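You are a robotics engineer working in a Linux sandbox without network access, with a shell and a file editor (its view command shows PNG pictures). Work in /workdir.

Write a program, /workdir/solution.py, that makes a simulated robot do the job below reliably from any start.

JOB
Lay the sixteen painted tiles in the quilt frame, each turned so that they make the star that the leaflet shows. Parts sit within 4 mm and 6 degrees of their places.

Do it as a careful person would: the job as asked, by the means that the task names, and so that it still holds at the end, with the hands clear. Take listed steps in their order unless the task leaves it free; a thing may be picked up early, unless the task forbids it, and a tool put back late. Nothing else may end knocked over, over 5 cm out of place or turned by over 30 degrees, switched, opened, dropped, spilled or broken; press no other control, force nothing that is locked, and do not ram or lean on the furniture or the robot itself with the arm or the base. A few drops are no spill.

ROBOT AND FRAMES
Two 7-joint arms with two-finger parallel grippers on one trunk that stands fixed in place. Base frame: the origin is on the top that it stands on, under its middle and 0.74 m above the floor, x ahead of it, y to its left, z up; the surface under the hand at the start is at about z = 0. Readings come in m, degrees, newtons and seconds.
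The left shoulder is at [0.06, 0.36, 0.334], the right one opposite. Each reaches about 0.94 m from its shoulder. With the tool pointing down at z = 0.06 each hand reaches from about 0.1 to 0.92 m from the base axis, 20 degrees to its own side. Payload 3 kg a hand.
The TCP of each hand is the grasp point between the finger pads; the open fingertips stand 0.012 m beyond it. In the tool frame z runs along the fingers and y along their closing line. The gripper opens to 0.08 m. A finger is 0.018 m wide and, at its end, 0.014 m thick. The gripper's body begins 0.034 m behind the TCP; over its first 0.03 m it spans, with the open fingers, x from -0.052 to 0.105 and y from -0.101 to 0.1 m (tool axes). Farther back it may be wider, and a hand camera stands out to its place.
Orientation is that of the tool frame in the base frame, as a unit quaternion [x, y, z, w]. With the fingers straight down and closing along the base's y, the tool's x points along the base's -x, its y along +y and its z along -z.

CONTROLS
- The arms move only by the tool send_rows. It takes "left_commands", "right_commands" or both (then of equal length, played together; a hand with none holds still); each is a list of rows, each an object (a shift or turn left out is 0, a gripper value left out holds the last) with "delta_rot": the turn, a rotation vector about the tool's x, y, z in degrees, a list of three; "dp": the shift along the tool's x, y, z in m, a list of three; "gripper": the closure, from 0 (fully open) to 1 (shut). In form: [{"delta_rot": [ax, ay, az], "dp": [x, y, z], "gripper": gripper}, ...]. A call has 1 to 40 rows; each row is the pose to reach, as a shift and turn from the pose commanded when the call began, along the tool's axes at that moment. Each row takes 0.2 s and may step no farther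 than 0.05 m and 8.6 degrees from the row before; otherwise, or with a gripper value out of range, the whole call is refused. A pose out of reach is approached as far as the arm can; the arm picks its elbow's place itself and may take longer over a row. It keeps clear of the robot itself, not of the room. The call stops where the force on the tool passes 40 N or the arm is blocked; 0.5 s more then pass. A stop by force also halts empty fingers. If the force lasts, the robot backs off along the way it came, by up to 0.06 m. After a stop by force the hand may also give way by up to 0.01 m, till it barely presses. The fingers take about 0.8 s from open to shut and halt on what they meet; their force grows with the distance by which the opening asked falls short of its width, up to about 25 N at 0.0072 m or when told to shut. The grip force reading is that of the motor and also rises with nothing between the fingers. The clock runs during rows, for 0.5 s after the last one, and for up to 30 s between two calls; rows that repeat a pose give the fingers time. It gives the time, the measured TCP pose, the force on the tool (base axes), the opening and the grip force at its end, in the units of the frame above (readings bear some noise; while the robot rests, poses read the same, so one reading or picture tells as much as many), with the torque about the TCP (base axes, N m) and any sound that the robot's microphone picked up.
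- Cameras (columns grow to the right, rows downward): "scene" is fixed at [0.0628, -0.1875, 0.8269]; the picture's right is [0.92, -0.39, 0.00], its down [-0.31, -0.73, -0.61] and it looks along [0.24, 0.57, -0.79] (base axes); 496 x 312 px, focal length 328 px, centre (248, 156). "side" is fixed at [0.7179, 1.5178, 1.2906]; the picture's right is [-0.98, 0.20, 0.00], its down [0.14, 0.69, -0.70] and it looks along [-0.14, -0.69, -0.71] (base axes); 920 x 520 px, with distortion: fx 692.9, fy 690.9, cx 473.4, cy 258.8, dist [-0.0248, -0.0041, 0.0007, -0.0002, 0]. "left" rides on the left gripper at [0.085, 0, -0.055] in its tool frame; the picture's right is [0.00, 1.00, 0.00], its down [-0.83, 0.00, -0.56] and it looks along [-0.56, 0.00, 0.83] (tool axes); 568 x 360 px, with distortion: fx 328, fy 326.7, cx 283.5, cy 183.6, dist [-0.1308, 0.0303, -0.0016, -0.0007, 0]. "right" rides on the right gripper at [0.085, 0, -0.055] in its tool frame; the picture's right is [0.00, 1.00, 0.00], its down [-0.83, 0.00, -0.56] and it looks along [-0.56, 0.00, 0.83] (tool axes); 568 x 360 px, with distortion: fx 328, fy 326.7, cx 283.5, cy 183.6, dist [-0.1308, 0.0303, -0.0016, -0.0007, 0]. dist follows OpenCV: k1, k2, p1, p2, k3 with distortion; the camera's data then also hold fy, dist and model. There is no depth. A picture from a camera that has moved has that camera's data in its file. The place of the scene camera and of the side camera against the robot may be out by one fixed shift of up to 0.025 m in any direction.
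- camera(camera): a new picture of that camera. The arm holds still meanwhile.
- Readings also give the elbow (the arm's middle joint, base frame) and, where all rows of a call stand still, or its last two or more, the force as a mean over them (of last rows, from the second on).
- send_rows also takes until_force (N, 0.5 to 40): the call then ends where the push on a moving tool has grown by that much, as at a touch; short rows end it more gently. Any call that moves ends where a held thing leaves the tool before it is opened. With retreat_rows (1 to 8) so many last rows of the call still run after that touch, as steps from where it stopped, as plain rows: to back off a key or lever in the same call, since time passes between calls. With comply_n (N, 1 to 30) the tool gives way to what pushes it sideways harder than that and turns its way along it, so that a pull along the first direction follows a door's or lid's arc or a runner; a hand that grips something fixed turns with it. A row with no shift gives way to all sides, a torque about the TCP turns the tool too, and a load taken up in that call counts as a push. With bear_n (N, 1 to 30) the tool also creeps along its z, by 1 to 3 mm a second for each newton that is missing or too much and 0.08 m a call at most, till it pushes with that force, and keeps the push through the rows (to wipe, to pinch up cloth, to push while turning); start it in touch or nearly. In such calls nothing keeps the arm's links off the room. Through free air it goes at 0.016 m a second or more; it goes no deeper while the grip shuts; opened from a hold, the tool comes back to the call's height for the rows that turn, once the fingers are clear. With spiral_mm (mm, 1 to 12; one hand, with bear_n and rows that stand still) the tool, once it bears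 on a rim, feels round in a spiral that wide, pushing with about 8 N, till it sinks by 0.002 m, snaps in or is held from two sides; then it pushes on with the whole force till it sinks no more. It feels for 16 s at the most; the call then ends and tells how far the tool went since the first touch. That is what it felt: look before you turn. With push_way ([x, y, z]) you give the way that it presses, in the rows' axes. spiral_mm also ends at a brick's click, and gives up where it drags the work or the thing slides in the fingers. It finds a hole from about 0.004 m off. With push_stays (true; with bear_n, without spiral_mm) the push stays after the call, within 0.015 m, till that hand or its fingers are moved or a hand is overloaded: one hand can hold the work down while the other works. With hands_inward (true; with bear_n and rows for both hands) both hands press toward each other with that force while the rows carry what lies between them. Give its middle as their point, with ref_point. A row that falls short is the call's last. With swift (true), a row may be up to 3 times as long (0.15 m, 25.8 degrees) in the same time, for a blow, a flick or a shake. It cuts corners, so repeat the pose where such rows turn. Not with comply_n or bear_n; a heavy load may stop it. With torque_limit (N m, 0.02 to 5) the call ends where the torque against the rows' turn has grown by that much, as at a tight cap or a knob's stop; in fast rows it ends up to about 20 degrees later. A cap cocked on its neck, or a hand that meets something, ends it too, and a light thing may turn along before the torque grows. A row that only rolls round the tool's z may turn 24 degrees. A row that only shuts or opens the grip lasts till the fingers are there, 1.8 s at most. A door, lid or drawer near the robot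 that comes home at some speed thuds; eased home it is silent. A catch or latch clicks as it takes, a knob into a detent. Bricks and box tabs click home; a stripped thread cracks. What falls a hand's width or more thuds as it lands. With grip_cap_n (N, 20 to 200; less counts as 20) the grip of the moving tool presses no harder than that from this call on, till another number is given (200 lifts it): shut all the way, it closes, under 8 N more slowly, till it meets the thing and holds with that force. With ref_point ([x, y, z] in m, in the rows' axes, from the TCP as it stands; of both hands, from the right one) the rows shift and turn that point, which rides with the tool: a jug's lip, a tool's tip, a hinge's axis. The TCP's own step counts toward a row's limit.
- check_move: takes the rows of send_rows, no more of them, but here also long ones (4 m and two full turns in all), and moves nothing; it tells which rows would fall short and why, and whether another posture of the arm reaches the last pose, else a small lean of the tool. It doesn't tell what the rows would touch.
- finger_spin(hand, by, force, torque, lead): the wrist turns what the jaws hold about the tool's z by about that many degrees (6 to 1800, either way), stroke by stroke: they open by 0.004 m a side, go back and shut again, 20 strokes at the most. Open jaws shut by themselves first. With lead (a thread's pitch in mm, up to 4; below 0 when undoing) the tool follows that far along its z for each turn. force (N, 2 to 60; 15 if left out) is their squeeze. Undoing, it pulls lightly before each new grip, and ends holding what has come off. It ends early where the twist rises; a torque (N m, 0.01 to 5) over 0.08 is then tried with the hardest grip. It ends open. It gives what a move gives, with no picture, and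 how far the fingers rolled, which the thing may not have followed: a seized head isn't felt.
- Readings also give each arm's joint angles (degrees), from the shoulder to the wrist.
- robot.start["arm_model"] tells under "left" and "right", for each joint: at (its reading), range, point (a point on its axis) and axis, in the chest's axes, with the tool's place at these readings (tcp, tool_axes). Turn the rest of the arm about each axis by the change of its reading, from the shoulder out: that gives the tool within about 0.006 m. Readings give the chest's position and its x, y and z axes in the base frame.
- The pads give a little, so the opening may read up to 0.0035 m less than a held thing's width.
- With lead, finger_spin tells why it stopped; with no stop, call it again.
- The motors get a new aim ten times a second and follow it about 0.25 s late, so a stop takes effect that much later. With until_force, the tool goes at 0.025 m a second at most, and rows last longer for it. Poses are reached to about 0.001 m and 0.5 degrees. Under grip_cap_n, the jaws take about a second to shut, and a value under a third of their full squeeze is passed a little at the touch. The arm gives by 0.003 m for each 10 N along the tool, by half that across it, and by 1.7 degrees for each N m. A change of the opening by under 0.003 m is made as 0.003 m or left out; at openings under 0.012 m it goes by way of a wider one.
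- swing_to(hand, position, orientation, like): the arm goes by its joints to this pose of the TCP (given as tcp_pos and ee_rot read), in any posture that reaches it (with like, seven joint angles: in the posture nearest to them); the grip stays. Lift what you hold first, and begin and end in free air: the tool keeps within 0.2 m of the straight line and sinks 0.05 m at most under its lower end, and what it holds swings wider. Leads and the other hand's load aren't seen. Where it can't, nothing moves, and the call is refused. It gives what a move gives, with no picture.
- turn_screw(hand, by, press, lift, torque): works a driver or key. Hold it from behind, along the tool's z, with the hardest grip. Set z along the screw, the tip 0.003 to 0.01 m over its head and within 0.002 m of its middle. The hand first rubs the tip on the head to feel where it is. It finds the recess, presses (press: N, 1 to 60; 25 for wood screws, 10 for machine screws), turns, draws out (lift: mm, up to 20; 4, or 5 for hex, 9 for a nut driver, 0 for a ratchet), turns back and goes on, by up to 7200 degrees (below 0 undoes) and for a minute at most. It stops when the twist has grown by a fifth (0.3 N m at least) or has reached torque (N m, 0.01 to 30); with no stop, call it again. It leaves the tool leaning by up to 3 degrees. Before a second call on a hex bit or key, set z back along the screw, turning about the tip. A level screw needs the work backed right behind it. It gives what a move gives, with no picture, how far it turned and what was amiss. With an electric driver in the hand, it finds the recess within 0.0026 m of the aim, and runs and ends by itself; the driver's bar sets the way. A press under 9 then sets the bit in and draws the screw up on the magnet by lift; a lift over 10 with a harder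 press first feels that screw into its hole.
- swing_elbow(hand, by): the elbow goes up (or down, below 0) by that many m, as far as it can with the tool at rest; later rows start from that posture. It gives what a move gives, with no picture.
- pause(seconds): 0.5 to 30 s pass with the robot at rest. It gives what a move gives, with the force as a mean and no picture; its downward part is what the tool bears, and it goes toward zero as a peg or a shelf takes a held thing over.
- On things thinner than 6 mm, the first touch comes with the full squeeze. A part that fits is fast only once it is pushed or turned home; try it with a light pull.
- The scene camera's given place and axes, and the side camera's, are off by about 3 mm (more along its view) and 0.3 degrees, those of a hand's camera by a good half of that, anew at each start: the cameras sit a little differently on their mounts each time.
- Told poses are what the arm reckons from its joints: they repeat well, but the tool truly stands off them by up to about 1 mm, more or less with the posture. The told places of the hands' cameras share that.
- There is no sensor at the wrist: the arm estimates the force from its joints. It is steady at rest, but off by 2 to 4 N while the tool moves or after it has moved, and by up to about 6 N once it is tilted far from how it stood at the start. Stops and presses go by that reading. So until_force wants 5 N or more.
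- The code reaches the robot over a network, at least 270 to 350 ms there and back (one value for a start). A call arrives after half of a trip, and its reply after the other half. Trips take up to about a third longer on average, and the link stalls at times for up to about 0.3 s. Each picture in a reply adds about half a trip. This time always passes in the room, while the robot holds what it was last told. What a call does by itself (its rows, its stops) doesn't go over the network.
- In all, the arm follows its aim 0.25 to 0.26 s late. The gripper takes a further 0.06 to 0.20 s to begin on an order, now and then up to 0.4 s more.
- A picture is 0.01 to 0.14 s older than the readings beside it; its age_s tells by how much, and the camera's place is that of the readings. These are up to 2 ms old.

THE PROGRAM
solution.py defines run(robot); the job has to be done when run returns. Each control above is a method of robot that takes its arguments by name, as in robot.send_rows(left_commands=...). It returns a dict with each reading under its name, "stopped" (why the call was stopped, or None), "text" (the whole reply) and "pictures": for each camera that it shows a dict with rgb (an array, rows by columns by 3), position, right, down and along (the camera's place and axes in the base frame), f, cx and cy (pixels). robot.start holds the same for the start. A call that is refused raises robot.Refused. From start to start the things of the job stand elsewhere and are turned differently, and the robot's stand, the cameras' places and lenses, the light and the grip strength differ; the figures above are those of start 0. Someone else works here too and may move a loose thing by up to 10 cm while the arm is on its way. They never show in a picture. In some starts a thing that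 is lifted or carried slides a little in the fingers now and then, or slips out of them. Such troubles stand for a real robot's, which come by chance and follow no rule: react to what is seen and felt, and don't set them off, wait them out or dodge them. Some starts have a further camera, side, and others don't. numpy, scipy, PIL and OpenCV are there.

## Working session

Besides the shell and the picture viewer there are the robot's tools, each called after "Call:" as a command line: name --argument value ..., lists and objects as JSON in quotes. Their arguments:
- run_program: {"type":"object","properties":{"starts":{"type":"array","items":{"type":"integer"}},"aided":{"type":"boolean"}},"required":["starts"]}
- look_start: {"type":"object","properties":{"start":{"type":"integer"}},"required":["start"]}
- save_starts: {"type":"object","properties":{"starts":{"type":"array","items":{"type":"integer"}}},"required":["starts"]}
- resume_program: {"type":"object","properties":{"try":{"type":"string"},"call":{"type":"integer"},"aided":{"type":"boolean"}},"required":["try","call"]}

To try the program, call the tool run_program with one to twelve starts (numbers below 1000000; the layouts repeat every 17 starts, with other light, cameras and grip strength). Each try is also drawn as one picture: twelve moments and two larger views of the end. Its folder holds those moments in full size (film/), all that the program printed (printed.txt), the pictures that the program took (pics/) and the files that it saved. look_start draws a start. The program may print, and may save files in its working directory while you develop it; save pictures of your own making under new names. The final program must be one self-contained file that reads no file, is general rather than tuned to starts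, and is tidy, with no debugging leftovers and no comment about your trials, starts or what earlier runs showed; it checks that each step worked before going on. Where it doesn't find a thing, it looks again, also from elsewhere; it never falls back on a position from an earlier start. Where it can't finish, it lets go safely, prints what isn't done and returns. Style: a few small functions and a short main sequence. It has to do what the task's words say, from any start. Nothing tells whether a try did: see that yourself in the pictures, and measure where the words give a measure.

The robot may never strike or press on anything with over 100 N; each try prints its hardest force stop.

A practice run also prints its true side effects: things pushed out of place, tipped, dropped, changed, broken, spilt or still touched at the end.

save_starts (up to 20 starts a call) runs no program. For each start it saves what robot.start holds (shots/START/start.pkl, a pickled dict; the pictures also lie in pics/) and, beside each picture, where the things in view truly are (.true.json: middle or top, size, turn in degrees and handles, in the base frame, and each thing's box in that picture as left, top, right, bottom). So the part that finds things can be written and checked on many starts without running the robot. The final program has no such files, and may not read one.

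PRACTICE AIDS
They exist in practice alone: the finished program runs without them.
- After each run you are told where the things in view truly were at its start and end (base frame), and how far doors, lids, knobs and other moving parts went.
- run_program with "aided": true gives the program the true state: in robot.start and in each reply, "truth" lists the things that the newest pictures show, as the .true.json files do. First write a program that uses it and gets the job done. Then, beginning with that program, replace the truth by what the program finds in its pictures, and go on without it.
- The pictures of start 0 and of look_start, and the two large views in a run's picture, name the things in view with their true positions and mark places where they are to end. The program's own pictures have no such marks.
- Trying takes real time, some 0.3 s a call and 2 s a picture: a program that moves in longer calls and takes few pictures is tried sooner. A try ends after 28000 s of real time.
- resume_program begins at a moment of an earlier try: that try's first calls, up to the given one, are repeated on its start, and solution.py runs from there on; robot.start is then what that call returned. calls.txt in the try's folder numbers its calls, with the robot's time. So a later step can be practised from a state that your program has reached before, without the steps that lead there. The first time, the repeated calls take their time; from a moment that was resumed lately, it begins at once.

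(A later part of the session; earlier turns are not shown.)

```bash
cd /workdir; cat src/c_tiles.py src/d_arm.py src/e_bench.py
```

```text
def fit_mount(views, frame):
    """The error of a camera's given place on its hand, and the frame's pose, from several views of the frame."""
    def guess(x):
        error = from_axes(x[:3] * [0.002, 0.002, 0.003], Rotation.from_rotvec(x[3:6] * 0.25 * DEG).as_matrix())
        return error, frame @ pose(x[6] * 0.01, x[7] * 0.01, 0, x[8] * 3 * DEG)

    def errors(x):
        error, at = guess(x)
        wider = np.diag([1 + x[9] * 0.002] * 2 + [1, 1])
        return np.concatenate([misfit(v, at @ wider, e, v.told @ error) for v, e in zip(views, edges)])
    edges = [rim_edges(view, fit_frame(view, frame)[0], 0.002) for view in views]
    best = solve(errors, np.zeros(10))
    log('mount', best, len(errors(best)), np.percentile(np.abs(errors(best)), [50, 80]))  # DEBUG
    return guess(best) if np.percentile(np.abs(errors(best)), 80) < 1.2 else None


@dataclass(eq=False)
class Tile:
    colour: str
    at: np.ndarray
    doubt: float


def corners(at, margin=0.0):
    half = SIDE / 2 + margin
    return apply(at, grid([-half, half], [-half, half], [0, -THICK]))


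def tile_marks(colour, count):
    """Marks along the edges of a tile's top and along the line between its two colours."""
    points, outward = outline(SIDE / 2, count)
    if colour == "teal":
        return points, outward
    diagonal = np.outer(np.linspace(-0.3, 0.3, count) * SIDE, [1, -1, 0])
    return np.vstack([points, diagonal]), np.vstack([outward, np.tile([-0.7071, -0.7071, 0], (count, 1))])


def tile_score(view, colour, near):
    """A function that tells, from 0 to 1, how much poses look like a tile of that colour."""
    image, inset = view.paints(colour), max(0.0015, 1.7 * view.pixel_size(near))
    points, outward = tile_marks(colour, 6)
    field = grid(*[np.linspace(-0.012, 0.012, 3)] * 2, [0])
    inside = np.vstack([points - outward * inset, field[np.abs(field.sum(1)) > 0.001]])
    is_dark = inside.sum(1) > 0
    rim, way = outline(SIDE / 2, 4)
    rim, way = (part[(rim.sum(1) > 0) | (colour == "teal")] for part in (rim, way))

    def read(at, spots):
        return view.read(view.project(apply(at, spots)), image)

    def top(at):
        (inner, seen), (outer, seen_outer) = read(at, inside), read(at, points + outward * inset)
        own = np.where(is_dark[:, None], *(np.median(inner[:, k, :3], 1, keepdims=True) for k in (is_dark, ~is_dark)))
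        paint = np.where(is_dark, inner[..., 3], inner[..., 4]) / (1 + ((inner[..., :3] - own) ** 2).sum(2))
        step = np.linalg.norm(inner[:, :len(points), :3] - outer[..., :3], axis=2)
        paint[:, :len(points)] *= np.where(seen_outer, step / (step + 0.15), 0.6)
        paint = np.where(seen, paint, 0.4)
        lighter = np.median((outer[..., :3].max(2) - inner[:, :len(points), :3].max(2))[:, -6:], 1)
        plausible = 1 if colour == "teal" else 0.3 + 0.7 * ramp(lighter + 0.25, 0.3)
        return np.sqrt(paint[:, is_dark].mean(1) * paint[:, ~is_dark].mean(1)) * plausible

    def flanks(at):
        eye = np.einsum("nij,ni->nj", at[:, :3, :3], view.camera[:3, 3] - at[:, :3, 3])
        facing = eye @ way.T > SIDE / 2
        drop = facing[..., None] * np.array([0, 0, -THICK])
        side, seen = read(at, rim + drop * 0.6)
        faults = (1 - side[..., 5]) * seen * facing
        for margin in (inset, inset + 0.004):
            beyond, seen = read(at, rim + drop + way * margin)
            faults = faults + beyond[..., 3] * seen
        return np.exp(-0.5 * faults.mean(1)) * (eye[:, 2] > 0.2 * np.linalg.norm(eye, axis=1))
    return lambda at: top(at) * flanks(at)


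def off_inside(rgb):
    return np.linalg.norm(rgb - rgb[:, :5].mean(1, keepdims=True), axis=2)


def fit_tile(view, colour, at, doubt=LOOSE):
    """A tile's pose fitted to the edges of its top, and from 0 to 1 how well the picture bears it out.

    doubt tells how far off the given pose may be, in the tile's own x, y, z, yaw, roll and lean."""
    marks, fitted = tile_marks(colour, 6), at
    for reach in (0.0025, 0.0015, 0.0007):
        edges = find_edges(view, fitted, marks, 0.005, reach, off_inside)
        fitted = at @ pose(*solve(lambda x: misfit(view, at @ pose(*x * doubt), edges), np.zeros(6)) * doubt)
    agreed = (np.abs(misfit(view, fitted, edges)) < 1).sum()
    in_sight = view.read(view.project(apply(fitted, marks[0])))[1].sum()
    fit_tile.info = tile_score(view, colour, at)(fitted[None])[0], agreed / max(in_sight, 12)  # DEBUG
    return fitted, tile_score(view, colour, at)(fitted[None])[0] * np.sqrt(agreed / max(in_sight, 12))


def tile_at(view, colour, pixel, heights):
    """The pose of the tile whose dark colour shows round a pixel, and how sure it is."""
    seeds = np.array([np.r_[view.locate(pixel, z - depth)[:2], z, yaw * DEG, 0, 0] for z in heights
                      for depth in (0, 0.004, 0.008) for yaw in range(0, 90 if colour == "teal" else 360, 10)])
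    if colour != "teal":
        seeds[:, :2] = apply(poses(seeds), np.array([[-SIDE / 6, -SIDE / 6, 0]]))[:, 0, :2]
    score = tile_score(view, colour, pose(*seeds[0]))
    tilted = (seeds[:, None] + grid([0], [0], [0], [0], *[[-13 * DEG, 0, 13 * DEG]] * 2)).reshape(-1, 6)
    guesses = [best_pose(score, seeds, [0.004, 0.004, 0.001, 6 * DEG, 0, 0], 4)[0],
               best_pose(score, tilted, [0.004, 0.004, 0.002, 6 * DEG, 7 * DEG, 7 * DEG])[0]]
    return max((fit_tile(view, colour, guess) for guess in guesses), key=lambda fit: fit[1])


def find_tiles(view, hidden, frame):
    """The tiles that show outside the hidden pixels."""
    tiles = []
    for colour in HUES:
        mask = np.uint8((view.paints(colour)[..., 3] > 0.5) & view.open & ~hidden)
        for _ in range(14):
            depth = cv2.distanceTransform(np.pad(mask, 1), cv2.DIST_L2, 3)[1:-1, 1:-1]
            _, thickness, _, peak = cv2.minMaxLoc(depth)
            if thickness < 2:
                break
            spot = pose(*view.locate(peak, MAT + THICK))
            size = view.pixel_size(spot)
            patch = cv2.circle(np.zeros_like(mask), peak, int(0.03 / min(size, 0.002)), 1, -1) & mask
            labels = cv2.connectedComponents(patch)[1]
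            patch = labels == labels[peak[::-1]]
            if size < 0.0022 and 0.003 < thickness * size < 0.032:
                heights = [THICK, MAT + THICK] + [LAID, LAID + THICK] * bool(apart(spot, frame) < 0.17)
                at, sure = tile_at(view, colour, np.argwhere(patch).mean(0)[::-1], heights)
                in_sight = view.read(view.project(corners(at, 0.002)))[1]
                if sure > SURE and in_sight.mean() > 0.7:
                    tiles.append(Tile(colour, at, 8 * size if in_sight.all() and sure > 0.5 else 0.025))
                    tiles[-1].sure = sure  # DEBUG
                    patch = view.cover(corners(at), 3)
            mask[patch] = 0
            cv2.circle(mask, peak, int(thickness), 0, -1)
    return tiles



def fit_held(view, colour, held):
    """The pose in the hand of the tile between the fingers, and the share of its edges that bear it out.

    The crease between its top and the side that faces the camera hardly shows, so that side's outline is used."""
    turn = pose(yaw=round(values_of(held)[3] / (90 * DEG)) * 90 * DEG)
    flank = turn.T @ pose(-SIDE / 2, 0, -THICK / 2, lean=-90 * DEG)
    (points, outward), (rim, way) = tile_marks(colour, 6), outline(SIDE / 2, 5)
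    on_top, on_flank = apply(turn, outward)[:, 0] > -0.9, way[:, 0] < 0.9
    faces = [(np.eye(4), (points[on_top], outward[on_top])),
             (flank, (rim[on_flank] * [THICK / SIDE, 1, 1], way[on_flank]))]

    def shifted(x):
        return view.hand @ held @ turn.T @ pose(*x * [0.0015, 0.0015, 0.0012, DEG, DEG, 0.7 * DEG]) @ turn

    def errors(x, edges):
        return np.concatenate([misfit(view, shifted(x) @ face, found) for (face, _), found in zip(faces, edges)])

    def fit(x):
        for reach in (0.0008, 0.0004):
            edges = [find_edges(view, shifted(x) @ face, marks, 0.003, reach, off_inside) for face, marks in faces]
            x = solve(lambda x: errors(x, edges), x)
        return (np.abs(errors(x, edges)) < 0.8).sum(), x
    agreed, best = max(map(fit, grid([0, -1.2, 1.2, -2.4, 2.4], [0, -1, 1], [0], [0], [0], [0])),
                       key=lambda result: result[0] - 0.4 * result[1] @ result[1])
    in_sight = sum(view.read(view.project(apply(shifted(best) @ face, marks[0])))[1].sum() for face, marks in faces)
    return relative(view.hand, shifted(best)), agreed / max(in_sight, 15)

# ---------------------------------------------------------------- moving

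def fingers(width):
    """Points on the two fingers, in the hand's axes."""
    levels = [(-TIP, 0.009, 0.0, 0.014), (0.0, 0.009, 0.0, 0.015), (0.009, 0.009, 0.0, 0.016), (0.036, 0.011, 0.012, 0.028)]
    finger = np.vstack([grid(np.linspace(-half, half, 4), width / 2 + np.linspace(inner, outer, 3), [z])
                        for z, half, inner, outer in levels])
    return finger, finger * [1, -1, 1]


class Arm:
    """One arm: its latest readings, its moves and its camera."""

    def __init__(self, robot, name):
        self.robot, self.name, self.reply = robot, name, robot.start
        model, picture = robot.start["arm_model"][name], robot.start["pictures"][name]
        self.side = 1 if name == "left" else -1
        self.foot = pose(*np.add(robot.start["chest position"], model["point"][0])[:2])
        hand = from_axes(self.read("tcp_pos"), np.array(model["tool_axes"]) * [[-1], [1], [-1]])
        self.mount = relative(hand, from_axes(picture["position"], [picture[k] for k in ("right", "down", "along")]))
        self.mount_error, self.barred = np.eye(4), []
        self.calibrated = self.shut = self.parked = False

    def call(self, control, **arguments):
        try:
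            return getattr(self.robot, control)(**arguments)
        except self.robot.Refused as refusal:
            raise Trouble(f"{control} was refused: {refusal}")

    def read(self, what):
        return self.reply[f"{self.name}_{what}"]

    @property
    def width(self):
        return self.read("gripper_width")

    @property
    def holds(self):
        return self.shut and abs(self.width - SIDE) < 0.004

    @property
    def at(self):
        return from_axes(self.read("tcp_pos"), (Rotation.from_quat(self.read("ee_rot")).as_matrix() * [-1, 1, -1]).T)

    def bearing(self, at):
        return np.arctan2(*(at - self.foot)[1::-1, 3])

    def twist(self, at):
        """How far the wrist's last joint is from the middle of its range at a pose."""
        return wrap(values_of(at)[3] - self.bearing(at) + self.side * 45 * DEG)

    def path(self, stops, step=0.04):
        """Poses a row apart from here through the stops, turning the way that the wrist allows."""
        result = []
        for start, end in zip([self.at] + stops, stops):
            a, b = values_of(start), values_of(end)
            spin = self.twist(end) - self.twist(start)
            b[3] = a[3] + spin + wrap(b[3] - a[3] - spin)
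            count = int(max(np.linalg.norm((b - a)[:3]) / step, np.abs(b - a)[3:].sum() / (8 * DEG))) + 1
            shares = np.ones(1) if count == 1 else np.r_[0.3, 0.7, np.ones(count - 2), 0.7, 0.3]
            result += list(poses(a + np.outer(np.cumsum(shares) / count, b - a)))
        return result

    def rows(self, path):
        rows, before, flip = [], np.zeros(3), np.array([-1, 1, -1])
        for step in relative(self.at, np.array(path)):
            turn = Rotation.from_matrix(step[:3, :3]).as_rotvec(degrees=True)
            if np.linalg.norm(turn - before) > 180:
                turn *= 1 - 360 / np.linalg.norm(turn)
            rows.append({"dp": (step[:3, 3] * flip).tolist(), "delta_rot": (turn * flip).tolist()})
            before = turn
        return {f"{self.name}_commands": rows}

    def reaches(self, stops):
        path = self.path(stops)
        reply = self.call("check_move", **self.rows(path[::-(len(path) // 40 + 1)][::-1]))
        if "would fall short" in reply["text"]: log('   ', reply["text"])  # DEBUG
        return f"{self.name} hand would fall short" not in reply

    def go(self, *stops, step=0.04, **options):
        """Move through the stops and come to rest; tells whether nothing stopped the arm."""
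        path = self.path(list(stops), step)
        path += path[-1:] * 2
        for first in range(0, len(path), 40):
            self.reply = self.call("send_rows", **self.rows(path[first:first + 40]), **options)
            log('  go', self.name, fmt(stops[-1]), 'err', np.round((self.at[:3,3]-stops[-1][:3,3])*1000,1), self.read('force'), self.read('joint angles'), self.width, self.reply['clock'], self.reply['stopped'] or '', [l for l in self.reply['text'].split('\n') if 'sound' in l or 'heard' in l] or '')  # DEBUG
            if self.reply["stopped"]:
                return False
        return np.linalg.norm((self.at - stops[-1])[:3, 3]) < 0.008

    def creep(self, goal, within=0.0015):
        """Move to a pose, ever more slowly where a light touch stops the hand; gives the height that is left to go."""
        for step in (0.004, 0.0015, 0.001):
            self.go(goal, step=step, until_force=TOUCH)
            if np.linalg.norm((self.at - goal)[:3, 3]) < within:
                break
        return self.at[2, 3] - goal[2, 3]

    def swing(self, goal, facing=None):
        """Go by the joints to a high pose, ending with the elbow upright and the shoulder facing it or another way."""
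        hand, shoulder = -self.side * np.array([self.bearing(goal), facing or self.bearing(goal)]) / DEG
        upright = np.array([shoulder, 0, hand - shoulder, 120, 0, 60, self.side * self.twist(goal) / DEG - 45])
        self.reply = self.call("swing_to", hand=self.name, position=goal[:3, 3].tolist(), like=upright.tolist(),
                               orientation=Rotation.from_matrix(goal[:3, :3] * [-1, 1, -1]).as_quat().tolist())
        log('  swing', self.name, fmt(goal), fmt(self.at), self.read('joint angles'), self.reply['clock'], self.reply['stopped'] or '')  # DEBUG
        if self.reply["stopped"]:
            raise Trouble(f"the {self.name} arm was stopped: {self.reply['stopped']}")

    def grip(self, width):
        if abs(width - self.width) < 0.001 or self.shut and not width:
            return
        self.reply = self.call("send_rows", **{f"{self.name}_commands": [{"gripper": 1 - width / 0.08}]})
        self.shut = width == 0
        log('  grip', self.name, width, self.width, self.read('force'))  # DEBUG

    def look(self):
        return record(self)  # DEBUG
        return View(self.call("camera", camera=self.name)["pictures"][self.name], self)


# ---------------------------------------------------------------- what stands on the table

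BODY = np.vstack([grid(np.linspace(-0.036, 0.036, 4), np.linspace(-0.106, 0.106, 9), [0.03, 0.11]),
                  grid([0.056], [-0.05, -0.017, 0.017, 0.05], [0.03, 0.11]),
                  grid([-0.11, -0.085, -0.06], [-0.03, 0, 0.03], [0.03, 0.09]),
                  grid([-0.06, 0.06], [-0.06, 0.06], [0.16, 0.22, 0.28])])


def outside_box(points, at, half, depth):
    """How far points are outside a square box that hangs below a pose."""
    local = apply(np.linalg.inv(at), points)
    return (np.abs(local + [0, 0, depth / 2]) - [half, half, depth / 2]).max(-1)


class Bench:
    """What was last seen of the frame, the leaflet and the tiles."""

    def __init__(self, frame, leaflet, feet):
        self.frame, self.middle, self.leaflet, self.feet = frame, frame, leaflet, feet
        self.loose, self.laid, self.pressed, self.tried = [], {}, set(), []

    def place(self, index):
        """The pose that a tile of the star is to have."""
        row, column = divmod(index, 4)
        return self.frame @ pose((1.5 - row) * PITCH, (1.5 - column) * PITCH, LAID - RIM, STAR[index][1] * 90 * DEG)

    def ways_round(self, index):
        """All poses in which a tile looks as it should in its place."""
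        return quarter_turns(self.place(index))[:4 if STAR[index][0] == "teal" else 1]

    def miss(self, index, at):
        """How far and by what angle a tile is off a place."""
        turns = [abs(values_of(relative(way, at))[3]) for way in self.ways_round(index)]
        return apart(at, self.place(index)), min(turns)

    def without(self, tile):
        rest = copy(self)
        rest.loose = [other for other in self.loose if other is not tile]
        return rest

    def beyond_rim(self, at):
        """How far one or many poses are outside the middle line of the frame's rim."""
        return np.abs(relative(self.frame, at)[..., :2, 3]).max(-1) - (RIM_IN + RIM_OUT) / 2

    def on_frame(self, tile):
        return self.beyond_rim(tile.at) < SIDE / 2

    def tries(self, at, angle=np.pi):
        """How often a hand has already gone for something with about this pose."""
        return sum(apart(at, other) < 0.025 and angle_between(at, other) <= angle for other in self.tried)

    def space(self, at):
        """The gap, seen from above, between a tile in each of many poses and the nearest other tile."""
        points = apply(at, np.vstack([outline(SIDE / 2, 5)[0], corners(pose())[::2]]))
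        gaps = [np.abs(apply(np.linalg.inv(levelled(t.at)), points)[..., :2]).max(-1).min(-1) - SIDE / 2
                for t in self.loose + list(self.laid.values())]
        return np.min(gaps + [np.ones(len(at))], axis=0)

    def note(self, view):
        """Bring the loose tiles up to date with a picture, and give those that it shows."""
        hidden = np.zeros(view.open.shape, bool)
        panels = [apply(self.leaflet, on_sheet(corner + grid([0, 0.055], [0, 0.052])))
                  for corner in grid(np.arange(-0.22, 0.2, 0.055), np.arange(0, 0.3, 0.052))]
        for body in panels + [corners(tile.at)[::2] for tile in self.laid.values()]:
            if ((body - view.camera[:3, 3]) @ view.camera[:3, 2]).min() > 0.02:
                hidden |= view.cover(body, 2)
        shown = []
        for new in find_tiles(view, hidden, self.frame):
            old = min((t for t in self.loose if t.colour == new.colour), key=lambda t: apart(t.at, new.at), default=None)
            is_laid = any(np.linalg.norm((t.at - new.at)[:3, 3]) < 0.014 for t in self.laid.values())
            if is_laid or apart(new.at, self.middle) > 0.6:
                continue
            if old is None or apart(old.at, new.at) > 0.035:
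                self.loose.append(old := new)
            elif new.doubt < 1.4 * old.doubt or apart(old.at, new.at) > old.doubt + new.doubt:
                old.at, old.doubt = new.at, new.doubt
            shown.append(old)
        for tile in [t for t in self.loose if t not in shown and view.pixel_size(t.at) < 0.0013]:
            covered, in_sight = view.read(view.project(corners(tile.at, 0.004)), hidden)
            if in_sight.all() and (self.on_frame(tile) or not covered.any()):
                self.loose.remove(tile)
        log('  note', len(shown), 'shown', len(self.loose), 'loose', len(self.laid), 'laid')  # DEBUG
        return shown

    def room(self, hands, width):
        """The least gap between the hand and its load, in one or many poses, and anything else."""
        load = [corners(pose(z=-0.007)), outline(SIDE / 2, 1)[0] - [0, 0, 0.023]] * bool(abs(width - SIDE) < 0.003)
        points = apply(np.asarray(hands), np.vstack([BODY, *fingers(width), *load])).reshape(-1, 3)
        low = np.vstack([points[points[:, 2] < 0.07], [0, 0, 1]])
        x, y, z = apply(np.linalg.inv(self.leaflet), points).T
        ridge = SHEET_LONG * np.cos(SHEET_SLOPE)
        over_sheet = z * np.cos(SHEET_SLOPE) + (np.abs(x - ridge) - ridge) * np.sin(SHEET_SLOPE)
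        within_rim = RIM_IN - np.abs(apply(np.linalg.inv(self.frame), low)[:, :2]).max(1)
        gaps = [low[:, 2], np.maximum(over_sheet, np.abs(y) - SHEET_HALF) - 0.012,
                np.maximum(outside_box(low, self.frame, RIM_OUT, RIM), within_rim)]
        gaps += [outside_box(low, t.at, SIDE / 2, 0.05) for t in self.loose + list(self.laid.values())]
        gaps += [np.linalg.norm(points[:, :2] - foot[:2, 3], axis=1) - 0.05 for foot in self.feet]
        return min(gap.min() for gap in gaps)


def in_range(arm, hands):
    """A quick guess whether the arm's length and its wrist allow these poses."""
    wrists = apply(np.asarray(hands), np.array([[0, 0, 0.2]]))[:, 0, :2]
    out = np.linalg.norm(wrists - arm.foot[:2, 3], axis=1)
    return 0.21 < out.min() and out.max() < 0.83 and max(abs(arm.twist(at)) for at in hands) < 155 * DEG


def route(arm, bench, goal, then=()):
    """Stops on a clear way that the arm can go to a pose (and on from there), or None."""
    if not in_range(arm, [goal, *then]):
        return None
    here, direct = arm.at, arm.path([goal])
    top = max(here[2, 3], goal[2, 3])
    halfway = height(direct[(len(direct) - 1) // 2], top)
    ways = [[], [height(here, top), height(goal, top)], [moved(height(here, max(top, CARRY)), 0.08, arm.bearing(here))]]
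    ways += [[moved(halfway, far, arm.bearing(halfway) + way * DEG)]
             for far in (0.07, 0.14) for way in (0, 45, -45, 90, -90, 135, -135, 180)]
    ways += [[height(here, max(z, top)), height(goal, max(z, top))] for z in (0.15, 0.24, HIGH)]
    need = min(0.004, bench.room([here, goal], arm.width) - 0.001)
    clear = (way + [goal] for way in ways if bench.room(path := arm.path(way + [goal], 0.02), arm.width) > need
             and in_range(arm, path[len(path) // 5:]))
    return next((way for way in islice(clear, 4) if arm.reaches(way + list(then))), None)


def travel(arm, bench, goals, step=0.04):
    """Go to the first of some poses that is clear and in reach."""
    for goal in goals:
        way = bench.room(goal, arm.width) > 0 and route(arm, bench, goal)
        if way:
            if not arm.go(*way, step=step):
                raise Trouble(f"the {arm.name} arm was stopped: {arm.reply['stopped']}")
            return goal
    raise Trouble(f"the {arm.name} arm has no way to go")
```

```bash
cd /workdir; cat src/f_job.py
```

```text
# ---------------------------------------------------------------- looking round

def station(arm, bearing, out, yaw=0, z=HIGH):
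    """A pose at a bearing (degrees) and distance from the arm's foot."""
    return arm.foot @ pose(yaw=bearing * DEG) @ pose(out, 0, z, yaw * DEG)


def ready_pose(arm):
    return station(arm, -5, 0.38, -40) if arm.name == "left" else station(arm, 61, 0.5, 29)


def unwind(arm, bench):
    """Raise the hand over everything and give the arm its upright posture."""
    if arm.at[2, 3] < HIGH - 0.02:
        travel(arm, bench, [ready_pose(arm)] + [height(moved(arm.at, far, arm.bearing(arm.at)), HIGH)
                                                for far in (0, 0.1, -0.1, 0.2)])
    arm.swing(ready_pose(arm))


def take_turn(arm, other, bench):
    """Get one arm out of the way and the other ready for work."""
    if not other.parked:
        unwind(other, bench)
        if other.name == "left":
            other.swing(station(other, 60, 0.55), facing=-40 * DEG)
        else:
            other.swing(station(other, 0, 0.38))
        other.parked = True
    if arm.parked or abs(arm.read("joint angles")[2]) > 70:
        arm.parked = False
        unwind(arm, bench)
    if not arm.calibrated:
        calibrate(arm, bench)


def find_bench(left, right):
    """Raise both hands over everything and look for the frame and the leaflet."""
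    for arm in (left, right):
        arm.go(height(arm.at, HIGH))
    right.parked = right.go(station(right, 0, 0.38))
    for bearing, lean in product((-5, 25, -35, 55), (0, 20, -15)):
        left.go(station(left, bearing, 0.33) @ pose(lean=lean * DEG))
        frame = find_frame(left.look(), station(left, bearing, 0.48), 0.26)
        if frame is None:
            continue
        for facing in sorted(quarter_turns(frame), key=lambda at: abs(left.twist(at)))[:3]:
            left.go(height(facing, HIGH) @ pose(lean=-12 * DEG))
            leaflet = find_leaflet(left.look(), facing)
            if leaflet is not None:
                return Bench(facing, leaflet, [left.foot, right.foot, pose()])
    raise Trouble("the frame or the leaflet was not found")


def views_from(arm, bench, lookouts):
    """Pictures from those of some poses that the arm can get to."""
    for lookout in lookouts:
        try:
            travel(arm, bench, [lookout])
        except Trouble:
            continue
        yield arm.look()


def calibrate(arm, bench):
    """Find how the camera truly sits on the hand by looking at the frame from several sides."""
    if arm.name == "left":
        plan = [(-90, -0.02, 0.17, 0), (-90, 0.03, 0.09, 0), (90, 0.03, 0.09, 0), (90, -0.02, 0.17, 0),
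                (0, 0.02, 0.13, 22), (0, 0.03, 0.08, 0), (0, -0.04, 0.16, 0)]
    else:
        plan = [(90, -0.13, 0.2, 0), (55, -0.11, 0.14, 0), (120, -0.1, 0.14, 0), (90, -0.2, 0.12, -10)]
    for _ in range(3):
        lookouts = [bench.frame @ pose(yaw=yaw * DEG) @ pose(x, 0, z, lean=lean * DEG) for yaw, x, z, lean in plan]
        views = list(views_from(arm, bench, lookouts))
        frame = next((at for view in views[::-1] if (at := find_frame(view, bench.frame, 0.12)) is not None), None)
        if frame is not None and len(views) > 1:
            bench.frame, fit = frame, fit_mount(views, frame)
            if fit is not None:
                (arm.mount_error, bench.frame), arm.calibrated = fit, True
                return
    raise Trouble(f"the {arm.name} camera's views of the frame do not agree")


def survey(arm, bench, lower=0.0):
    """Look all round the frame until sixteen tiles are known."""
    lookouts = [bench.middle @ pose(0, 0, 0.25 - lower, yaw * DEG) for yaw in (-140, -90, 75, 105)]
    lookouts += [station(arm, *spot, 0.3 - lower) for spot in [(50, 0.4, -150), (10, 0.42, -180), (-40, 0.4, -130),
                 (-55, 0.42, 0), (-10, 0.4, -30), (10, 0.55, 0), (35, 0.5, 0), (65, 0.35, 0)]]
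    arm.grip(0.08)
    for view in views_from(arm, bench, lookouts):
        bench.note(view)
        known = [t.colour for t in bench.loose + list(bench.laid.values()) if t.doubt < 0.02]
        if sorted(known) == sorted(colour for colour, _ in STAR):
            break
    for t in bench.loose: log('   ', t.colour, fmt(t.at), round(t.doubt, 4))  # DEBUG


def look_down(arm, bench):
    """Rise and see what lies below the hand."""
    arm.go(height(arm.at, max(CARRY, arm.at[2, 3])), step=0.02)
    arm.grip(0.08)
    above = height(arm.at, 0.22)
    for view in islice(views_from(arm, bench, [levelled(above), above, height(above, 0.14)]), 1):
        bench.note(view)


def frame_views(arm, bench):
    """Pictures of the whole frame from one side after another, keeping track of where it is."""
    arm.grip(0.08)
    near, far = pose(-0.03, 0, 0.145, lean=8 * DEG), pose(-0.06, 0, 0.28, lean=8 * DEG)
    plan = [(0, near), (-45, near), (0, far), (45, near), (-45, far), (0, near)]
    for yaw, lookout in plan:
        for view in views_from(arm, bench, [bench.frame @ pose(yaw=(yaw + 90 * (arm.name == "right")) * DEG) @ lookout]):
            frame = find_frame(view, bench.frame, 0.14)
            if frame is not None:
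                shift, bench.frame = apart(frame, bench.frame), frame
                log(' frame', fmt(frame))  # DEBUG
                if shift < 0.015 and lookout is near:
                    yield view


def laid_tiles(view, bench):
    """Those tiles that were felt to lie flat and that a picture shows in their places, by place."""
    view, laid = view.despite_glare(), {}
    for index in bench.pressed:
        at, sure = fit_tile(view, STAR[index][0], bench.place(index), LOOSE * [1, 1, 0, 1, 0, 0])
        off, turn = bench.miss(index, at)
        log('   cell', index, '%.2f' % sure, fmt(relative(bench.frame @ pose(*relative(bench.frame, bench.place(index))[:3, 3]), at @ pose(yaw=-STAR[index][1] * 90 * DEG))))  # DEBUG
        if sure > 0.3 and off < 0.0055 and turn < 5 * DEG:
            laid[index] = Tile(STAR[index][0], at, 0.001)
    return laid


def inspect(arm, bench):
    """Look at the frame: where it is, which places are rightly filled and what else lies about."""
    view, laid = None, {}
    for view in islice(frame_views(arm, bench), 2):
        laid.update(laid_tiles(view, bench))
        if len(laid) == len(bench.pressed):
            break
    if view is None:
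        raise Trouble("the frame is not to be seen")
    bench.laid, bench.loose = laid, [tile for tile in bench.loose if not bench.on_frame(tile)]
    bench.note(view)


# ---------------------------------------------------------------- handling tiles

def laying_poses(arm, bench, index, held):
    """The hand's poses that put a tile, held so, in its place, the easiest first."""
    hands = [way @ np.linalg.inv(held) for way in bench.ways_round(index)]
    hands = [at for at in hands if all(angle_between(at, barred) > 30 * DEG for barred in arm.barred)]
    return sorted((at for at in hands if in_range(arm, [at]) and tilt_of(at) < 8 * DEG
                   and bench.room(pose(z=0.0095) @ at, AJAR) > 0.001), key=lambda at: abs(arm.twist(at)))


def grips(arm, bench, tile, index):
    """Clear ways to take a tile as (cost, hand's pose, opening), the best first.

    To be laid, it is taken by its very top, so that the fingers stay above its neighbours."""
    found, others = [], bench.without(tile)
    for side, lean, upright in product(quarter_turns(tile.at), (0, 12, -12, 22, -22, 32, -32, 40), (0, 0.6)):
        roll = -upright * np.arcsin(side[2, 1])
        slant = pose(roll=roll) @ pose(lean=lean * DEG) @ pose(z=TIP)
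        hand = side @ pose(z=-SHALLOW) @ slant
        if upright and abs(roll) < 4 * DEG or not in_range(arm, [hand]):
            continue
        direct = index is not None and not lean and not upright and laying_poses(arm, others, index, relative(hand, tile.at))
        deep = np.clip(tile.at[2, 3] - MAT - 0.003 - 0.009 * np.sin(tilt_of(hand)), SHALLOW, DEEP)
        for depth, opening in product([deep] * (not direct) + [SHALLOW, SHALLOW - 0.0012], (OPEN, AJAR + 0.002)):
            hand = side @ pose(z=-depth) @ slant
            gap = others.room([hand @ pose(z=up) for up in (0, 0.01, 0.03, 0.05)], opening)
            if gap > 0.0007:
                twist = max(abs(arm.twist(at)) for at in [hand] + (direct or [])[:1]) / (100 * DEG)
                there = apart(arm.at, hover(hand)) < 0.03 and angle_between(arm.at, hand) < 8 * DEG
                cost = (twist ** 4 + 3 * (not direct) + abs(lean) / 8 + 5 * upright + (opening < OPEN)
                        + (gap < 0.003) + (depth < SHALLOW) + 2 * bench.tries(hand, 10 * DEG) - there)
                found.append((cost, hand, opening))
                break
    return sorted(found, key=lambda grip: grip[0])


def hover(hand):
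    return pose(z=0.02) @ hand @ pose(z=0.035)


def plan_grip(arm, bench, tile, index):
    """The best grip on a tile that the arm can get to, as (way, hand's pose, opening)."""
    for _, hand, opening in grips(arm, bench, tile, index)[:20]:
        way = route(arm, bench, hover(hand), [hand @ pose(z=0.015), hand])
        if way:
            return way, hand, opening
    raise OutOfReach(f"the {arm.name} hand cannot get at a {tile.colour} tile")


def look_at(arm, bench, tile):
    """Take a close look at the tile below the hand."""
    if tile not in bench.note(arm.look()):
        bench.loose = bench.without(tile).loose
        bench.tried.append(from_axes(tile.at[:3, 3], arm.at[:3, :3].T))
        raise Trouble(f"a {tile.colour} tile is not where it was expected")
    log(' tile', tile.colour, fmt(tile.at), round(tile.doubt, 4))  # DEBUG


def approach(arm, bench, tile, index):
    """Hover over a tile until a close look bears out where it lies; gives the hand's pose and opening for it."""
    for looks in range(5):
        way, hand, opening = plan_grip(arm, bench, tile, index)
        if looks and tile.doubt < 0.005 and apart(arm.at, hover(hand)) < 0.015 and angle_between(arm.at, hand) < 10 * DEG:
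            return hand, opening
        if looks > 1:
            bench.tried.append(hand)
        arm.grip(OPEN)
        if not arm.go(*way):
            raise Trouble("the arm was stopped on its way to a tile")
        look_at(arm, bench, tile)
    raise Trouble("a tile could not be made out")


def take(arm, bench, tile, index):
    """Close the fingers on a tile and give its pose in the hand."""
    hand, opening = approach(arm, bench, tile, index)
    arm.grip(opening)
    arm.go(hand @ pose(z=0.02))
    if arm.creep(hand) < 0.002:
        arm.grip(0)
        if arm.holds:
            bench.loose.remove(tile)
            bench.tried = [at for at in bench.tried if apart(at, hand) > 0.025]
            return relative(arm.at, tile.at)
        arm.grip(min(0.08, max(opening, arm.width + 0.008)))
    bench.tried.append(hand)
    arm.go(arm.at @ pose(z=0.015), hover(hand))
    raise Trouble("the fingers did not get hold of a tile")


def in_hand(arm, view, colour, held):
    """The pose in the hand of the tile that the fingers hold."""
    seen, sure = fit_held(view, colour, held)
    log(' held', fmt(seen), 'was', fmt(held), '%.2f' % sure)  # DEBUG
    if not arm.holds or sure < (0.5 if np.linalg.norm((seen - held)[::2, 3]) < 0.0025 else 0.8):
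        raise Trouble("a tile has slid in the fingers")
    view.open &= ~view.cover(corners(view.hand @ seen), 4)
    return seen


def line_up(arm, bench, index, held):
    """Bring the held tile over its place; gives the hand's pose that lays it, from one picture of tile and frame."""
    travel(arm, bench, [height(at, CARRY) for at in laying_poses(arm, bench, index, held)], 0.03)
    view = arm.look()
    hands = laying_poses(arm, bench, index, in_hand(arm, view, STAR[index][0], held))
    frame, support = fit_frame(view, bench.frame, (0.003, 0.001), (0.0005, 0.0005, 0.0006, 0.15 * DEG))
    log(' frame low', fmt(relative(bench.frame, frame)), support)  # DEBUG
    if not hands or support.sum() < 3 or apart(frame, bench.frame) > 0.004:
        raise Trouble("a tile could not be lined up with its place")
    return frame @ relative(bench.frame, min(hands, key=lambda at: angle_between(arm.at, at)))


def press(arm, bench, index):
    """Press the tile below the hand home with the shut fingers, and note whether it lies flat in the frame."""
    arm.grip(0)
    if arm.creep(height(levelled(arm.at), LAID + TIP)) < 0.002:
        bench.pressed.add(index)
    arm.go(height(arm.at, CARRY))


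def lay(arm, bench, index, held):
    """Lower the held tile a little off its neighbours, slide it into line above the rim, sink it and let go."""
    hand = line_up(arm, bench, index, held)
    shifts = poses(grid(*[np.arange(-0.009, 0.0091, 0.0005)] * 2, [0], [0], [0], [0]))
    merit = np.minimum(bench.space(shifts @ bench.place(index)), 0.0035) - 0.1 * np.linalg.norm(shifts[:, :2, 3], axis=1)
    aside = shifts[merit.argmax()] @ hand
    low = next((z for z in np.arange(0.001, 0.01, 0.0005) if bench.room(pose(z=z) @ hand, AJAR) > 0.001), 0.01)
    level = max(low, RIM - FLOOR + 0.002)
    if not arm.go(pose(z=THICK + 0.008) @ aside, step=0.015):
        raise Trouble("the arm was stopped over the frame")
    if arm.creep(pose(z=level) @ aside) > 0.002 or not arm.holds:
        raise Trouble("a tile did not go down beside its neighbours")
    arm.creep(pose(z=level) @ hand, 0.0008)
    if not arm.holds or arm.creep(pose(z=low) @ hand) + low > level:
        raise Trouble("a tile did not go down into the frame")
    log(' release', index, 'low %.1f' % (low * 1000), fmt(relative(bench.frame, arm.at @ np.linalg.inv(hand) @ bench.place(index)) @ np.linalg.inv(pose(*relative(bench.frame, bench.place(index))[:3, 3], 0) @ pose(yaw=STAR[index][1] * 90 * DEG))), np.round((arm.at - hand)[:3, 3] @ bench.frame[:3, :3] * 1000, 1))  # DEBUG
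    arm.grip(AJAR)
    arm.go(pose(z=0.016) @ arm.at)
    press(arm, bench, index)


def free_spots(arm, bench, layer):
    """Free spots on the mat beside the frame that the laying arm reaches well, the best first."""
    spots = bench.middle @ poses(grid(np.arange(-0.06, 0.07, 0.02), np.arange(-0.32, 0.33, 0.02),
                                      [MAT + THICK - RIM], [0], [0], [0]))
    space = np.minimum(bench.space(spots), bench.beyond_rim(spots) - 0.028)
    merits = [min(gap, 0.045) - 0.05 * apart(spot, arm.at) for spot, gap in zip(spots, space)]
    return [spots[k] for k in np.argsort(merits)[::-1] if space[k] > 0.015 and 0.31 < apart(spots[k], layer.foot) < 0.68]


def set_down(arm, bench, colour, held, layer):
    """Put the held tile on a free spot, as flat as the hand allows, or failing that on whatever is below it."""
    if arm.at[2, 3] < CARRY - 0.01:
        arm.go(height(arm.at, CARRY), step=0.02)
    yaw = values_of(arm.at @ held)[3]
    holds = poses(values_of(held) * grid([1], [1], [1], [1], [1, 0.6], [1, 0.6]))
    hands = (pose(*spot[:3, 3], yaw + turn * DEG) @ np.linalg.inv(hold) for spot, hold, turn in
             product(free_spots(arm, bench, layer), holds[::3], (45, -45, 0, 90, -90, 135, -135, 180)))
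    ways = (route(arm, bench, height(hand, CARRY), [hand]) for hand in hands
            if bench.room([hand, pose(z=-MAT) @ hand], OPEN) > 0.001)
    arm.go(*next(filter(None, islice(ways, 40)), [arm.at]), step=0.03)
    if not arm.holds:
        raise Trouble("a tile slipped out of the fingers")
    arm.creep(pose(z=MAT + 0.0005 - corners(arm.at @ held)[:, 2].min()) @ arm.at, 0.003)
    bench.loose.append(Tile(colour, levelled(arm.at @ held), 0.01))
    arm.grip(OPEN)
    arm.go(arm.at @ pose(z=0.015), hover(arm.at))


def bring(arm, bench, tile, index, layer):
    """Take a tile to its place; where it is the wrong tile, arm or grip for that, take it to a better spot."""
    if arm is not layer or tile.colour != STAR[index][0]:
        index = None
    held = take(arm, bench, tile, index)
    try:
        if not arm.go(pose(z=0.005) @ arm.at @ pose(z=0.008), hover(arm.at), step=0.02):
            raise Trouble("a tile did not come up")
        if index is not None and tilt_of(held) < 4 * DEG and laying_poses(arm, bench, index, held):
            lay(arm, bench, index, held)
    finally:
        if arm.holds:
            set_down(arm, bench, tile.colour, held, layer)


def over_stroke(arm, bench, tile, strokes):
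    """Hover over the start of the first stroke of the shut fingers that is clear and in reach, and give it."""
    for start, end in strokes:
        clear = bench.without(tile).room(np.linspace(start, end, 5), 0) > 0.001
        way = clear and route(arm, bench, hover(start), [pose(z=0.012) @ start, start, end])
        if way and arm.go(*way):
            return start, end
    raise Trouble(f"the fingers cannot get at a {tile.colour} tile")


def settle(arm, bench, tile, index):
    """Push a tile that lies nearly right into its place, from the side on which it stands out, and press it home."""
    def stands_out(side):
        seen = relative(side, tile.at)
        return corners(seen)[:, 0].max() - SIDE / 2 - 0.02 * seen[0, 2]
    side = max(quarter_turns(bench.place(index)), key=stands_out)
    log('SETTLE', index, tile.colour, fmt(relative(side, tile.at)), '%.1f' % (stands_out(side) * 1000))  # DEBUG
    bench.tried.append(tile.at)
    arm.grip(0)
    if stands_out(side) > 0.0025:
        ends = [side @ pose(SIDE / 2 + half - 0.0015, 0, TIP + z, yaw * DEG) for z in (-0.0035, 0.002)
                for yaw, half in ((0, 0.009), (180, 0.009), (90, 0.014), (-90, 0.014))]
        back = pose(*side[:3, 0] * (stands_out(side) + 0.006))
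        start, end = over_stroke(arm, bench, tile, [(back @ end, end) for end in ends])
        arm.go(pose(z=0.02) @ start)
        if arm.creep(start) < 0.002:
            arm.creep(end)
        arm.go(pose(z=0.005) @ start, height(start, CARRY))
    hands = sorted(quarter_turns(height(bench.place(index), CARRY - 0.005)), key=lambda at: angle_between(at, arm.at))
    travel(arm, bench, hands)
    press(arm, bench, index)


def pulls(arm, bench, tile):
    """Strokes on a tile's top that draw it to more room, as the hand's poses at their start and end, the best first."""
    others, ways = bench.without(tile), []
    for way in values_of(bench.middle)[3] + np.arange(8) * 45 * DEG:
        track = np.linspace(tile.at, moved(tile.at, 0.03, way), 5)
        space = np.minimum(others.space(track), np.abs(bench.beyond_rim(track)) - 0.028)
        start, end = np.abs(relative(bench.middle, track)[[0, -1], 0, 3])
        stays_level = abs(end - start) < 0.005 or max(start, end) < 0.11 or min(start, end) > 0.18
        if stays_level and space.min() > min(0.003, space[0] - 0.001):
            ways.append((min(space[-1], 0.03) + min(0.3, *(apart(track[-1], foot) for foot in bench.feet)), way))
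    for (_, way), lean, turn in product(sorted(ways)[:-4:-1], (0, 25, 40, 48, 55), (0, 20, -20, 40, -40, -90)):
        start = pose(*tile.at[:3, 3], arm.bearing(tile.at) + turn * DEG) @ pose(0.01, lean=lean * DEG) @ pose(-0.009, 0, TIP)
        yield start, moved(start, 0.035, way)


def pull_out(arm, bench, tile):
    """Set the shut fingers on a tile that no hand can grip and draw it to where there is more room."""
    log('PULL', tile.colour, fmt(tile.at))  # DEBUG
    arm.grip(OPEN)
    planned, (start, end) = tile.at, over_stroke(arm, bench, tile, pulls(arm, bench, tile))
    look_at(arm, bench, tile)
    if np.linalg.norm((tile.at - planned)[:3, 3]) > 0.004:
        return
    arm.grip(0)
    arm.go(pose(z=0.012) @ start)
    arm.creep(pose(z=-0.003) @ start, 0.005)
    arm.go(*(height(at, arm.at[2, 3] - 0.0015) for at in (start, end)), step=0.002, until_force=3 * TOUCH)
    arm.go(pose(z=0.012) @ end, hover(end))
    arm.grip(OPEN)
    tile.at, tile.doubt = end @ relative(start, tile.at), 0.02
    look_at(arm, bench, tile)


def choose_tile(arm, bench, index):
    """The uppermost tile that is out of place on the frame, else the easiest one of the place's colour, or None."""
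    def effort(tile):
        return (2 * bench.tries(tile.at) + 5 * apart(tile.at, bench.frame) + 50 * tile.doubt
                + 40 * max(0, 0.3 - apart(tile.at, arm.foot)) + min([g[0] for g in grips(arm, bench, tile, index)] + [12]))
    astray = max(filter(bench.on_frame, bench.loose), key=lambda tile: tile.at[2, 3], default=None)
    return astray or min((t for t in bench.loose if t.colour == STAR[index][0]), key=effort, default=None)


def fill(left, right, bench, index):
    """Do the next thing towards filling a place."""
    bench.pressed.discard(index)
    left.barred = [hand for hand in quarter_turns(bench.place(index) @ pose(z=TIP))
                   if not route(left, bench, height(hand, CARRY), [hand])]
    layer, helper = (left, right) if len(left.barred) < 3 else (right, left)
    if layer is right:
        take_turn(right, left, bench)
        inspect(right, bench)
    tile = choose_tile(layer, bench, index)
    if tile is None:
        take_turn(left, right, bench)
        bench.tried.append(left.foot)
        log('SURVEY')  # DEBUG
        return survey(left, bench, 0.04 * (bench.tries(left.foot) % 3))
    off, turn = bench.miss(index, tile.at)
    if tile.colour == STAR[index][0] and off < 0.012 and turn < 20 * DEG and bench.tries(tile.at) % 4 < 3:
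        return settle(layer, bench, tile, index)
    log('PLACE', index, tile.colour, fmt(tile.at), 'r %.3f' % apart(tile.at, left.foot), layer.name, len(left.barred))  # DEBUG
    for arm, other in ((layer, helper), (helper, layer)):
        if grips(arm, bench, tile, None):
            if arm is right: log('RIGHT')  # DEBUG
            take_turn(arm, other, bench)
            with suppress(OutOfReach):
                return bring(arm, bench, tile, index, layer)
    bench.tried.append(tile.at)
    take_turn(left, right, bench)
    pull_out(left, bench, tile)


def lay_star(left, right, bench):
    """Fill the places in the leaflet's order, looking at the frame after each step, while that gets anywhere."""
    most = idle = 0
    while idle < 14:
        idle += 1
        try:
            take_turn(left, right, bench)
            inspect(left, bench)
            if len(bench.laid) == len(STAR):
                return
            if len(bench.laid) > most:
                most, idle = len(bench.laid), 0
            fill(left, right, bench, min(set(range(len(STAR))) - set(bench.laid)))
        except Trouble as trouble:
            log('TROUBLE', trouble)  # DEBUG
            with suppress(Trouble):
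                look_down(right if left.parked else left, bench)
    raise Trouble(f"places {[k + 1 for k in range(len(STAR)) if k not in bench.laid]} of the star are not filled")


def run(robot):
    left, right = Arm(robot, "left"), Arm(robot, "right")
    try:
        bench = find_bench(left, right)
        calibrate(left, bench)
        survey(left, bench)
        lay_star(left, right, bench)
        print("The star is laid.")
    except Trouble as trouble:
        print(f"Not done: {trouble}.")
    for arm in (left, right):
        with suppress(Trouble):
            arm.go(height(arm.at, HIGH))
```

```bash
cd /workdir; ls runs | tail -12; ls runs/012_start2 | head -30; cat runs/012_start2/printed.txt | tail -5; cat dev/mk.sh; cat dev/brief.py; cat dev/seg.py
```

```text
011_start6
011_start7
011_start8
011_start9
012_start10
012_start11
012_start13
012_start14
012_start15
012_start16
012_start2
012_start7
calls.txt
film
film.png
log.txt
pics
printed.txt
shots.pkl
solution.py
The star is laid.
cd /workdir; cat src/a_geom.py src/dbg.py src/b_view.py src/c_tiles.py src/d_arm.py $(ls src/e_*.py src/f_*.py 2>/dev/null) > dev/lib.py
import sys,glob,re
for d in sorted(glob.glob('/workdir/runs/'+sys.argv[1])):
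    out=[];look=0
    for l in open(d+'/log.txt'):
        l=l.strip()
        if l.startswith('look'): look=l.split()[1]
        elif l.startswith('PLACE'): out.append('P'+l.split()[1])
        elif l.startswith('release'): out[-1]+='+'
        elif l.startswith('SLIDE'): out.append('slide@'+look)
        elif l.startswith('ACROSS'): out.append('across')
        elif l.startswith('TROUBLE'): out.append('<%s @%s>'%(' '.join(l.split()[-4:]),look))
        elif l.split(' ')[0].isupper(): out.append(l.split()[0].lower()+'@'+look)
    print(d.split('/')[-1],' '.join(out))
import sys,glob,re
# seg.py run from to  : compact log between looks
d=glob.glob('/workdir/runs/'+sys.argv[1])[0]; a,b=int(sys.argv[2]),int(sys.argv[3]); look=-1; short=0; J='j' in sys.argv[4:]; Q='q' in sys.argv[4:]
print('==',d.split('/')[-1])
for l in open(d+'/log.txt'):
    l=l.strip()
    if l.startswith('look'): look=int(l.split()[1])
    if not a<=look<=b: continue
    if 'fall short' in l: short+=1; why=l.split(': ')[2].split(';')[0]; continue
    if short: print(' short x%d'%short,why); short=0
    if l.startswith('cell'):
        v=[float(x) for x in re.findall(r'-?[\d.]+',l)]
        if v[1]>.36 and v[2]**2+v[3]**2<14 and abs(v[5])<4: continue
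    if l.startswith('go'):
        if Q and 'stopped' not in l: continue
        p=re.findall(r'\[[^]]*\]',l); v=[float(x) for x in re.findall(r'-?[\d.]+',l)]
        l='go %s %.0f %.0f %.1f|%.0f %.0f %.0f'%(l.split()[1][0],*v[:6])+(' e%s'%v[6:9] if max(map(abs,v[6:9]))>1.5 else '')+(' F%s'%v[9:12] if max(map(abs,v[9:12]))>4 else '')+(' '+' '.join('%.0f'%x for x in v[12:19]) if J else '')+(' STOP '+l.split('hand): ')[1][:38] if 'stopped' in l else '')
    if l.startswith('grip'):
        if Q or l.split()[2]!='0': continue
        l='shut '+l.split()[3]
    if l.startswith('frame (') or l.startswith('swing') and not J: continue
    print(l.replace(', ',' '))
```

```bash
cd /workdir; python3 dev/seg.py '012*t2' 66 90 q | cut -c1-150
```

```text
== 012_start2
look 66 views_from<frame_views
cell 8 0.33 (0.9 1.2 0.0 | -0.4 0.0 0.0)
note 1 shown 3 loose 13 laid
PLACE 13 red (725.2 470.8 26.8 | -18.6 -0.5 -0.1) r 0.674 left 1
look 67 look_at<approach
note 1 shown 3 loose 13 laid
tile red (728.2 471.3 24.9 | -18.5 -0.9 0.8) 0.0037
look 68 line_up<lay
held (1.0 -0.1 -7.5 | 0.1 0.7 0.4) was (-0.1 0.1 -6.4 | 0.0 -0.2 0.0) 1.00
frame low (0.3 -0.1 0.1 | 0.0 0.0 0.0) [ 8 11]
release 13 low 6.0 (0.4 0.0 6.6 | -0.1 -0.4 -0.2) [0.4 0.3 6.2]
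look 69 views_from<frame_views
cell 8 0.34 (0.8 1.3 0.0 | -0.3 0.0 0.0)
note 0 shown 2 loose 14 laid
PLACE 14 red (219.6 272.0 22.5 | -139.4 -11.3 -10.6) r 0.182 left 1
look 70 look_at<approach
note 2 shown 2 loose 14 laid
tile red (218.4 273.9 21.4 | -138.7 -12.9 -12.1) 0.0035
 short x4 the arm would meet the robot's body
look 71 views_from<frame_views
cell 8 0.33 (0.8 1.3 0.0 | -0.3 0.0 0.0)
note 0 shown 2 loose 14 laid
PLACE 14 red (346.9 231.0 25.5 | -93.9 0.0 0.0) r 0.314 left 1
look 72 look_at<approach
note 1 shown 2 loose 14 laid
tile red (346.7 230.7 23.9 | -93.1 0.4 -0.4) 0.0037
go l 491 401 76.0|-45 0 0 e[-78.4 -92.5 5.3] STOP the held thing left the tool; the comm
TROUBLE the left arm was stopped: stopped in row 5 (left hand): the held thing left the tool; the commanded pose is now the measured one
look 73 views_from<look_down
note 1 shown 2 loose 14 laid
look 74 views_from<frame_views
cell 8 0.34 (0.8 1.2 0.0 | -0.3 0.0 0.0)
note 1 shown 2 loose 14 laid
PLACE 14 red (381.8 272.2 26.6 | -103.8 0.0 0.8) r 0.333 left 1
look 75 look_at<approach
note 1 shown 2 loose 14 laid
tile red (381.9 271.6 24.2 | -103.3 0.6 -0.3) 0.0037
go l 491 401 76.0|-45 0 -0 e[-11.9 -13.9 0.3] STOP the held thing left the tool; the comm
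TROUBLE the left arm was stopped: stopped in row 7 (left hand): the held thing left the tool; the commanded pose is now the measured one
look 76 views_from<look_down
note 1 shown 2 loose 14 laid
look 77 views_from<frame_views
cell 8 0.33 (0.9 1.2 0.0 | -0.3 0.0 0.0)
cell 11 0.29 (0.7 0.6 0.0 | -1.1 0.0 0.0)
look 78 views_from<frame_views
cell 1 0.31 (1.4 1.6 0.0 | 0.1 0.0 0.0)
cell 11 0.22 (0.6 0.7 0.0 | -1.8 0.0 0.0)
note 1 shown 2 loose 13 laid
PLACE 11 red (462.1 369.8 47.5 | -94.0 -24.4 -10.5) r 0.402 left 1
look 79 look_at<approach
note 0 shown 1 loose 13 laid
TROUBLE a red tile is not where it was expected
look 80 views_from<look_down
note 2 shown 2 loose 13 laid
look 81 views_from<frame_views
cell 8 0.33 (0.8 1.2 0.0 | -0.3 0.0 0.0)
note 1 shown 2 loose 13 laid
PLACE 11 red (461.1 368.7 45.6 | -94.1 -22.5 -9.9) r 0.401 left 1
look 82 look_at<approach
note 1 shown 2 loose 13 laid
tile red (461.2 368.9 46.2 | -94.1 -23.3 -10.3) 0.0045
look 83 views_from<frame_views
cell 8 0.33 (0.8 1.2 0.0 | -0.4 0.0 0.0)
note 2 shown 3 loose 13 laid
SETTLE 11 red (-0.5 1.2 -1.0 | 178.4 -1.4 -2.0) 1.4
look 84 views_from<frame_views
cell 8 0.33 (0.9 1.3 0.0 | -0.4 0.0 0.0)
note 1 shown 2 loose 14 laid
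PLACE 14 red (391.9 303.0 26.8 | -49.1 0.5 0.5) r 0.337 left 1
look 85 look_at<approach
note 1 shown 2 loose 14 laid
tile red (390.2 301.9 25.0 | -48.9 0.1 1.1) 0.0037
look 86 line_up<lay
held (1.5 -0.4 -7.0 | -0.6 0.1 -0.5) was (-0.2 -0.2 -6.3 | 0.1 -0.2 0.3) 1.00
frame low (0.3 -0.1 0.1 | -0.1 0.0 0.0) [4 3]
go l 492 401 49.6|-134 0 -0 e[-0.1 -0.1 2.1] STOP the force on the tool changed by as mu
release 14 low 6.5 (0.1 0.1 7.0 | 0.2 0.1 -0.1) [ 0.1 -0.2  6.9]
look 87 views_from<frame_views
cell 8 0.32 (0.8 1.2 0.0 | -0.1 0.0 0.0)
note 0 shown 1 loose 15 laid
PLACE 15 teal (236.7 374.7 13.6 | 8.0 0.2 0.4) r 0.177 left 1
 short x4 the arm would meet the robot's body
look 88 look_at<approach
note 1 shown 1 loose 15 laid
tile teal (237.7 376.2 15.9 | 8.0 -1.0 1.8) 0.0033
 short x4 joint 4 at its end (1 is at the shoulder)
look 89 views_from<frame_views
cell 7 0.36 (0.3 0.8 0.0 | -0.2 0.0 0.0)
cell 8 0.34 (0.9 1.2 0.0 | -0.3 0.0 0.0)
note 1 shown 1 loose 15 laid
PLACE 15 teal (360.7 272.7 24.9 | 52.9 0.0 0.0) r 0.313 left 1
look 90 look_at<approach
note 1 shown 1 loose 15 laid
tile teal (360.7 272.0 23.8 | 52.8 0.2 0.3) 0.0035
```

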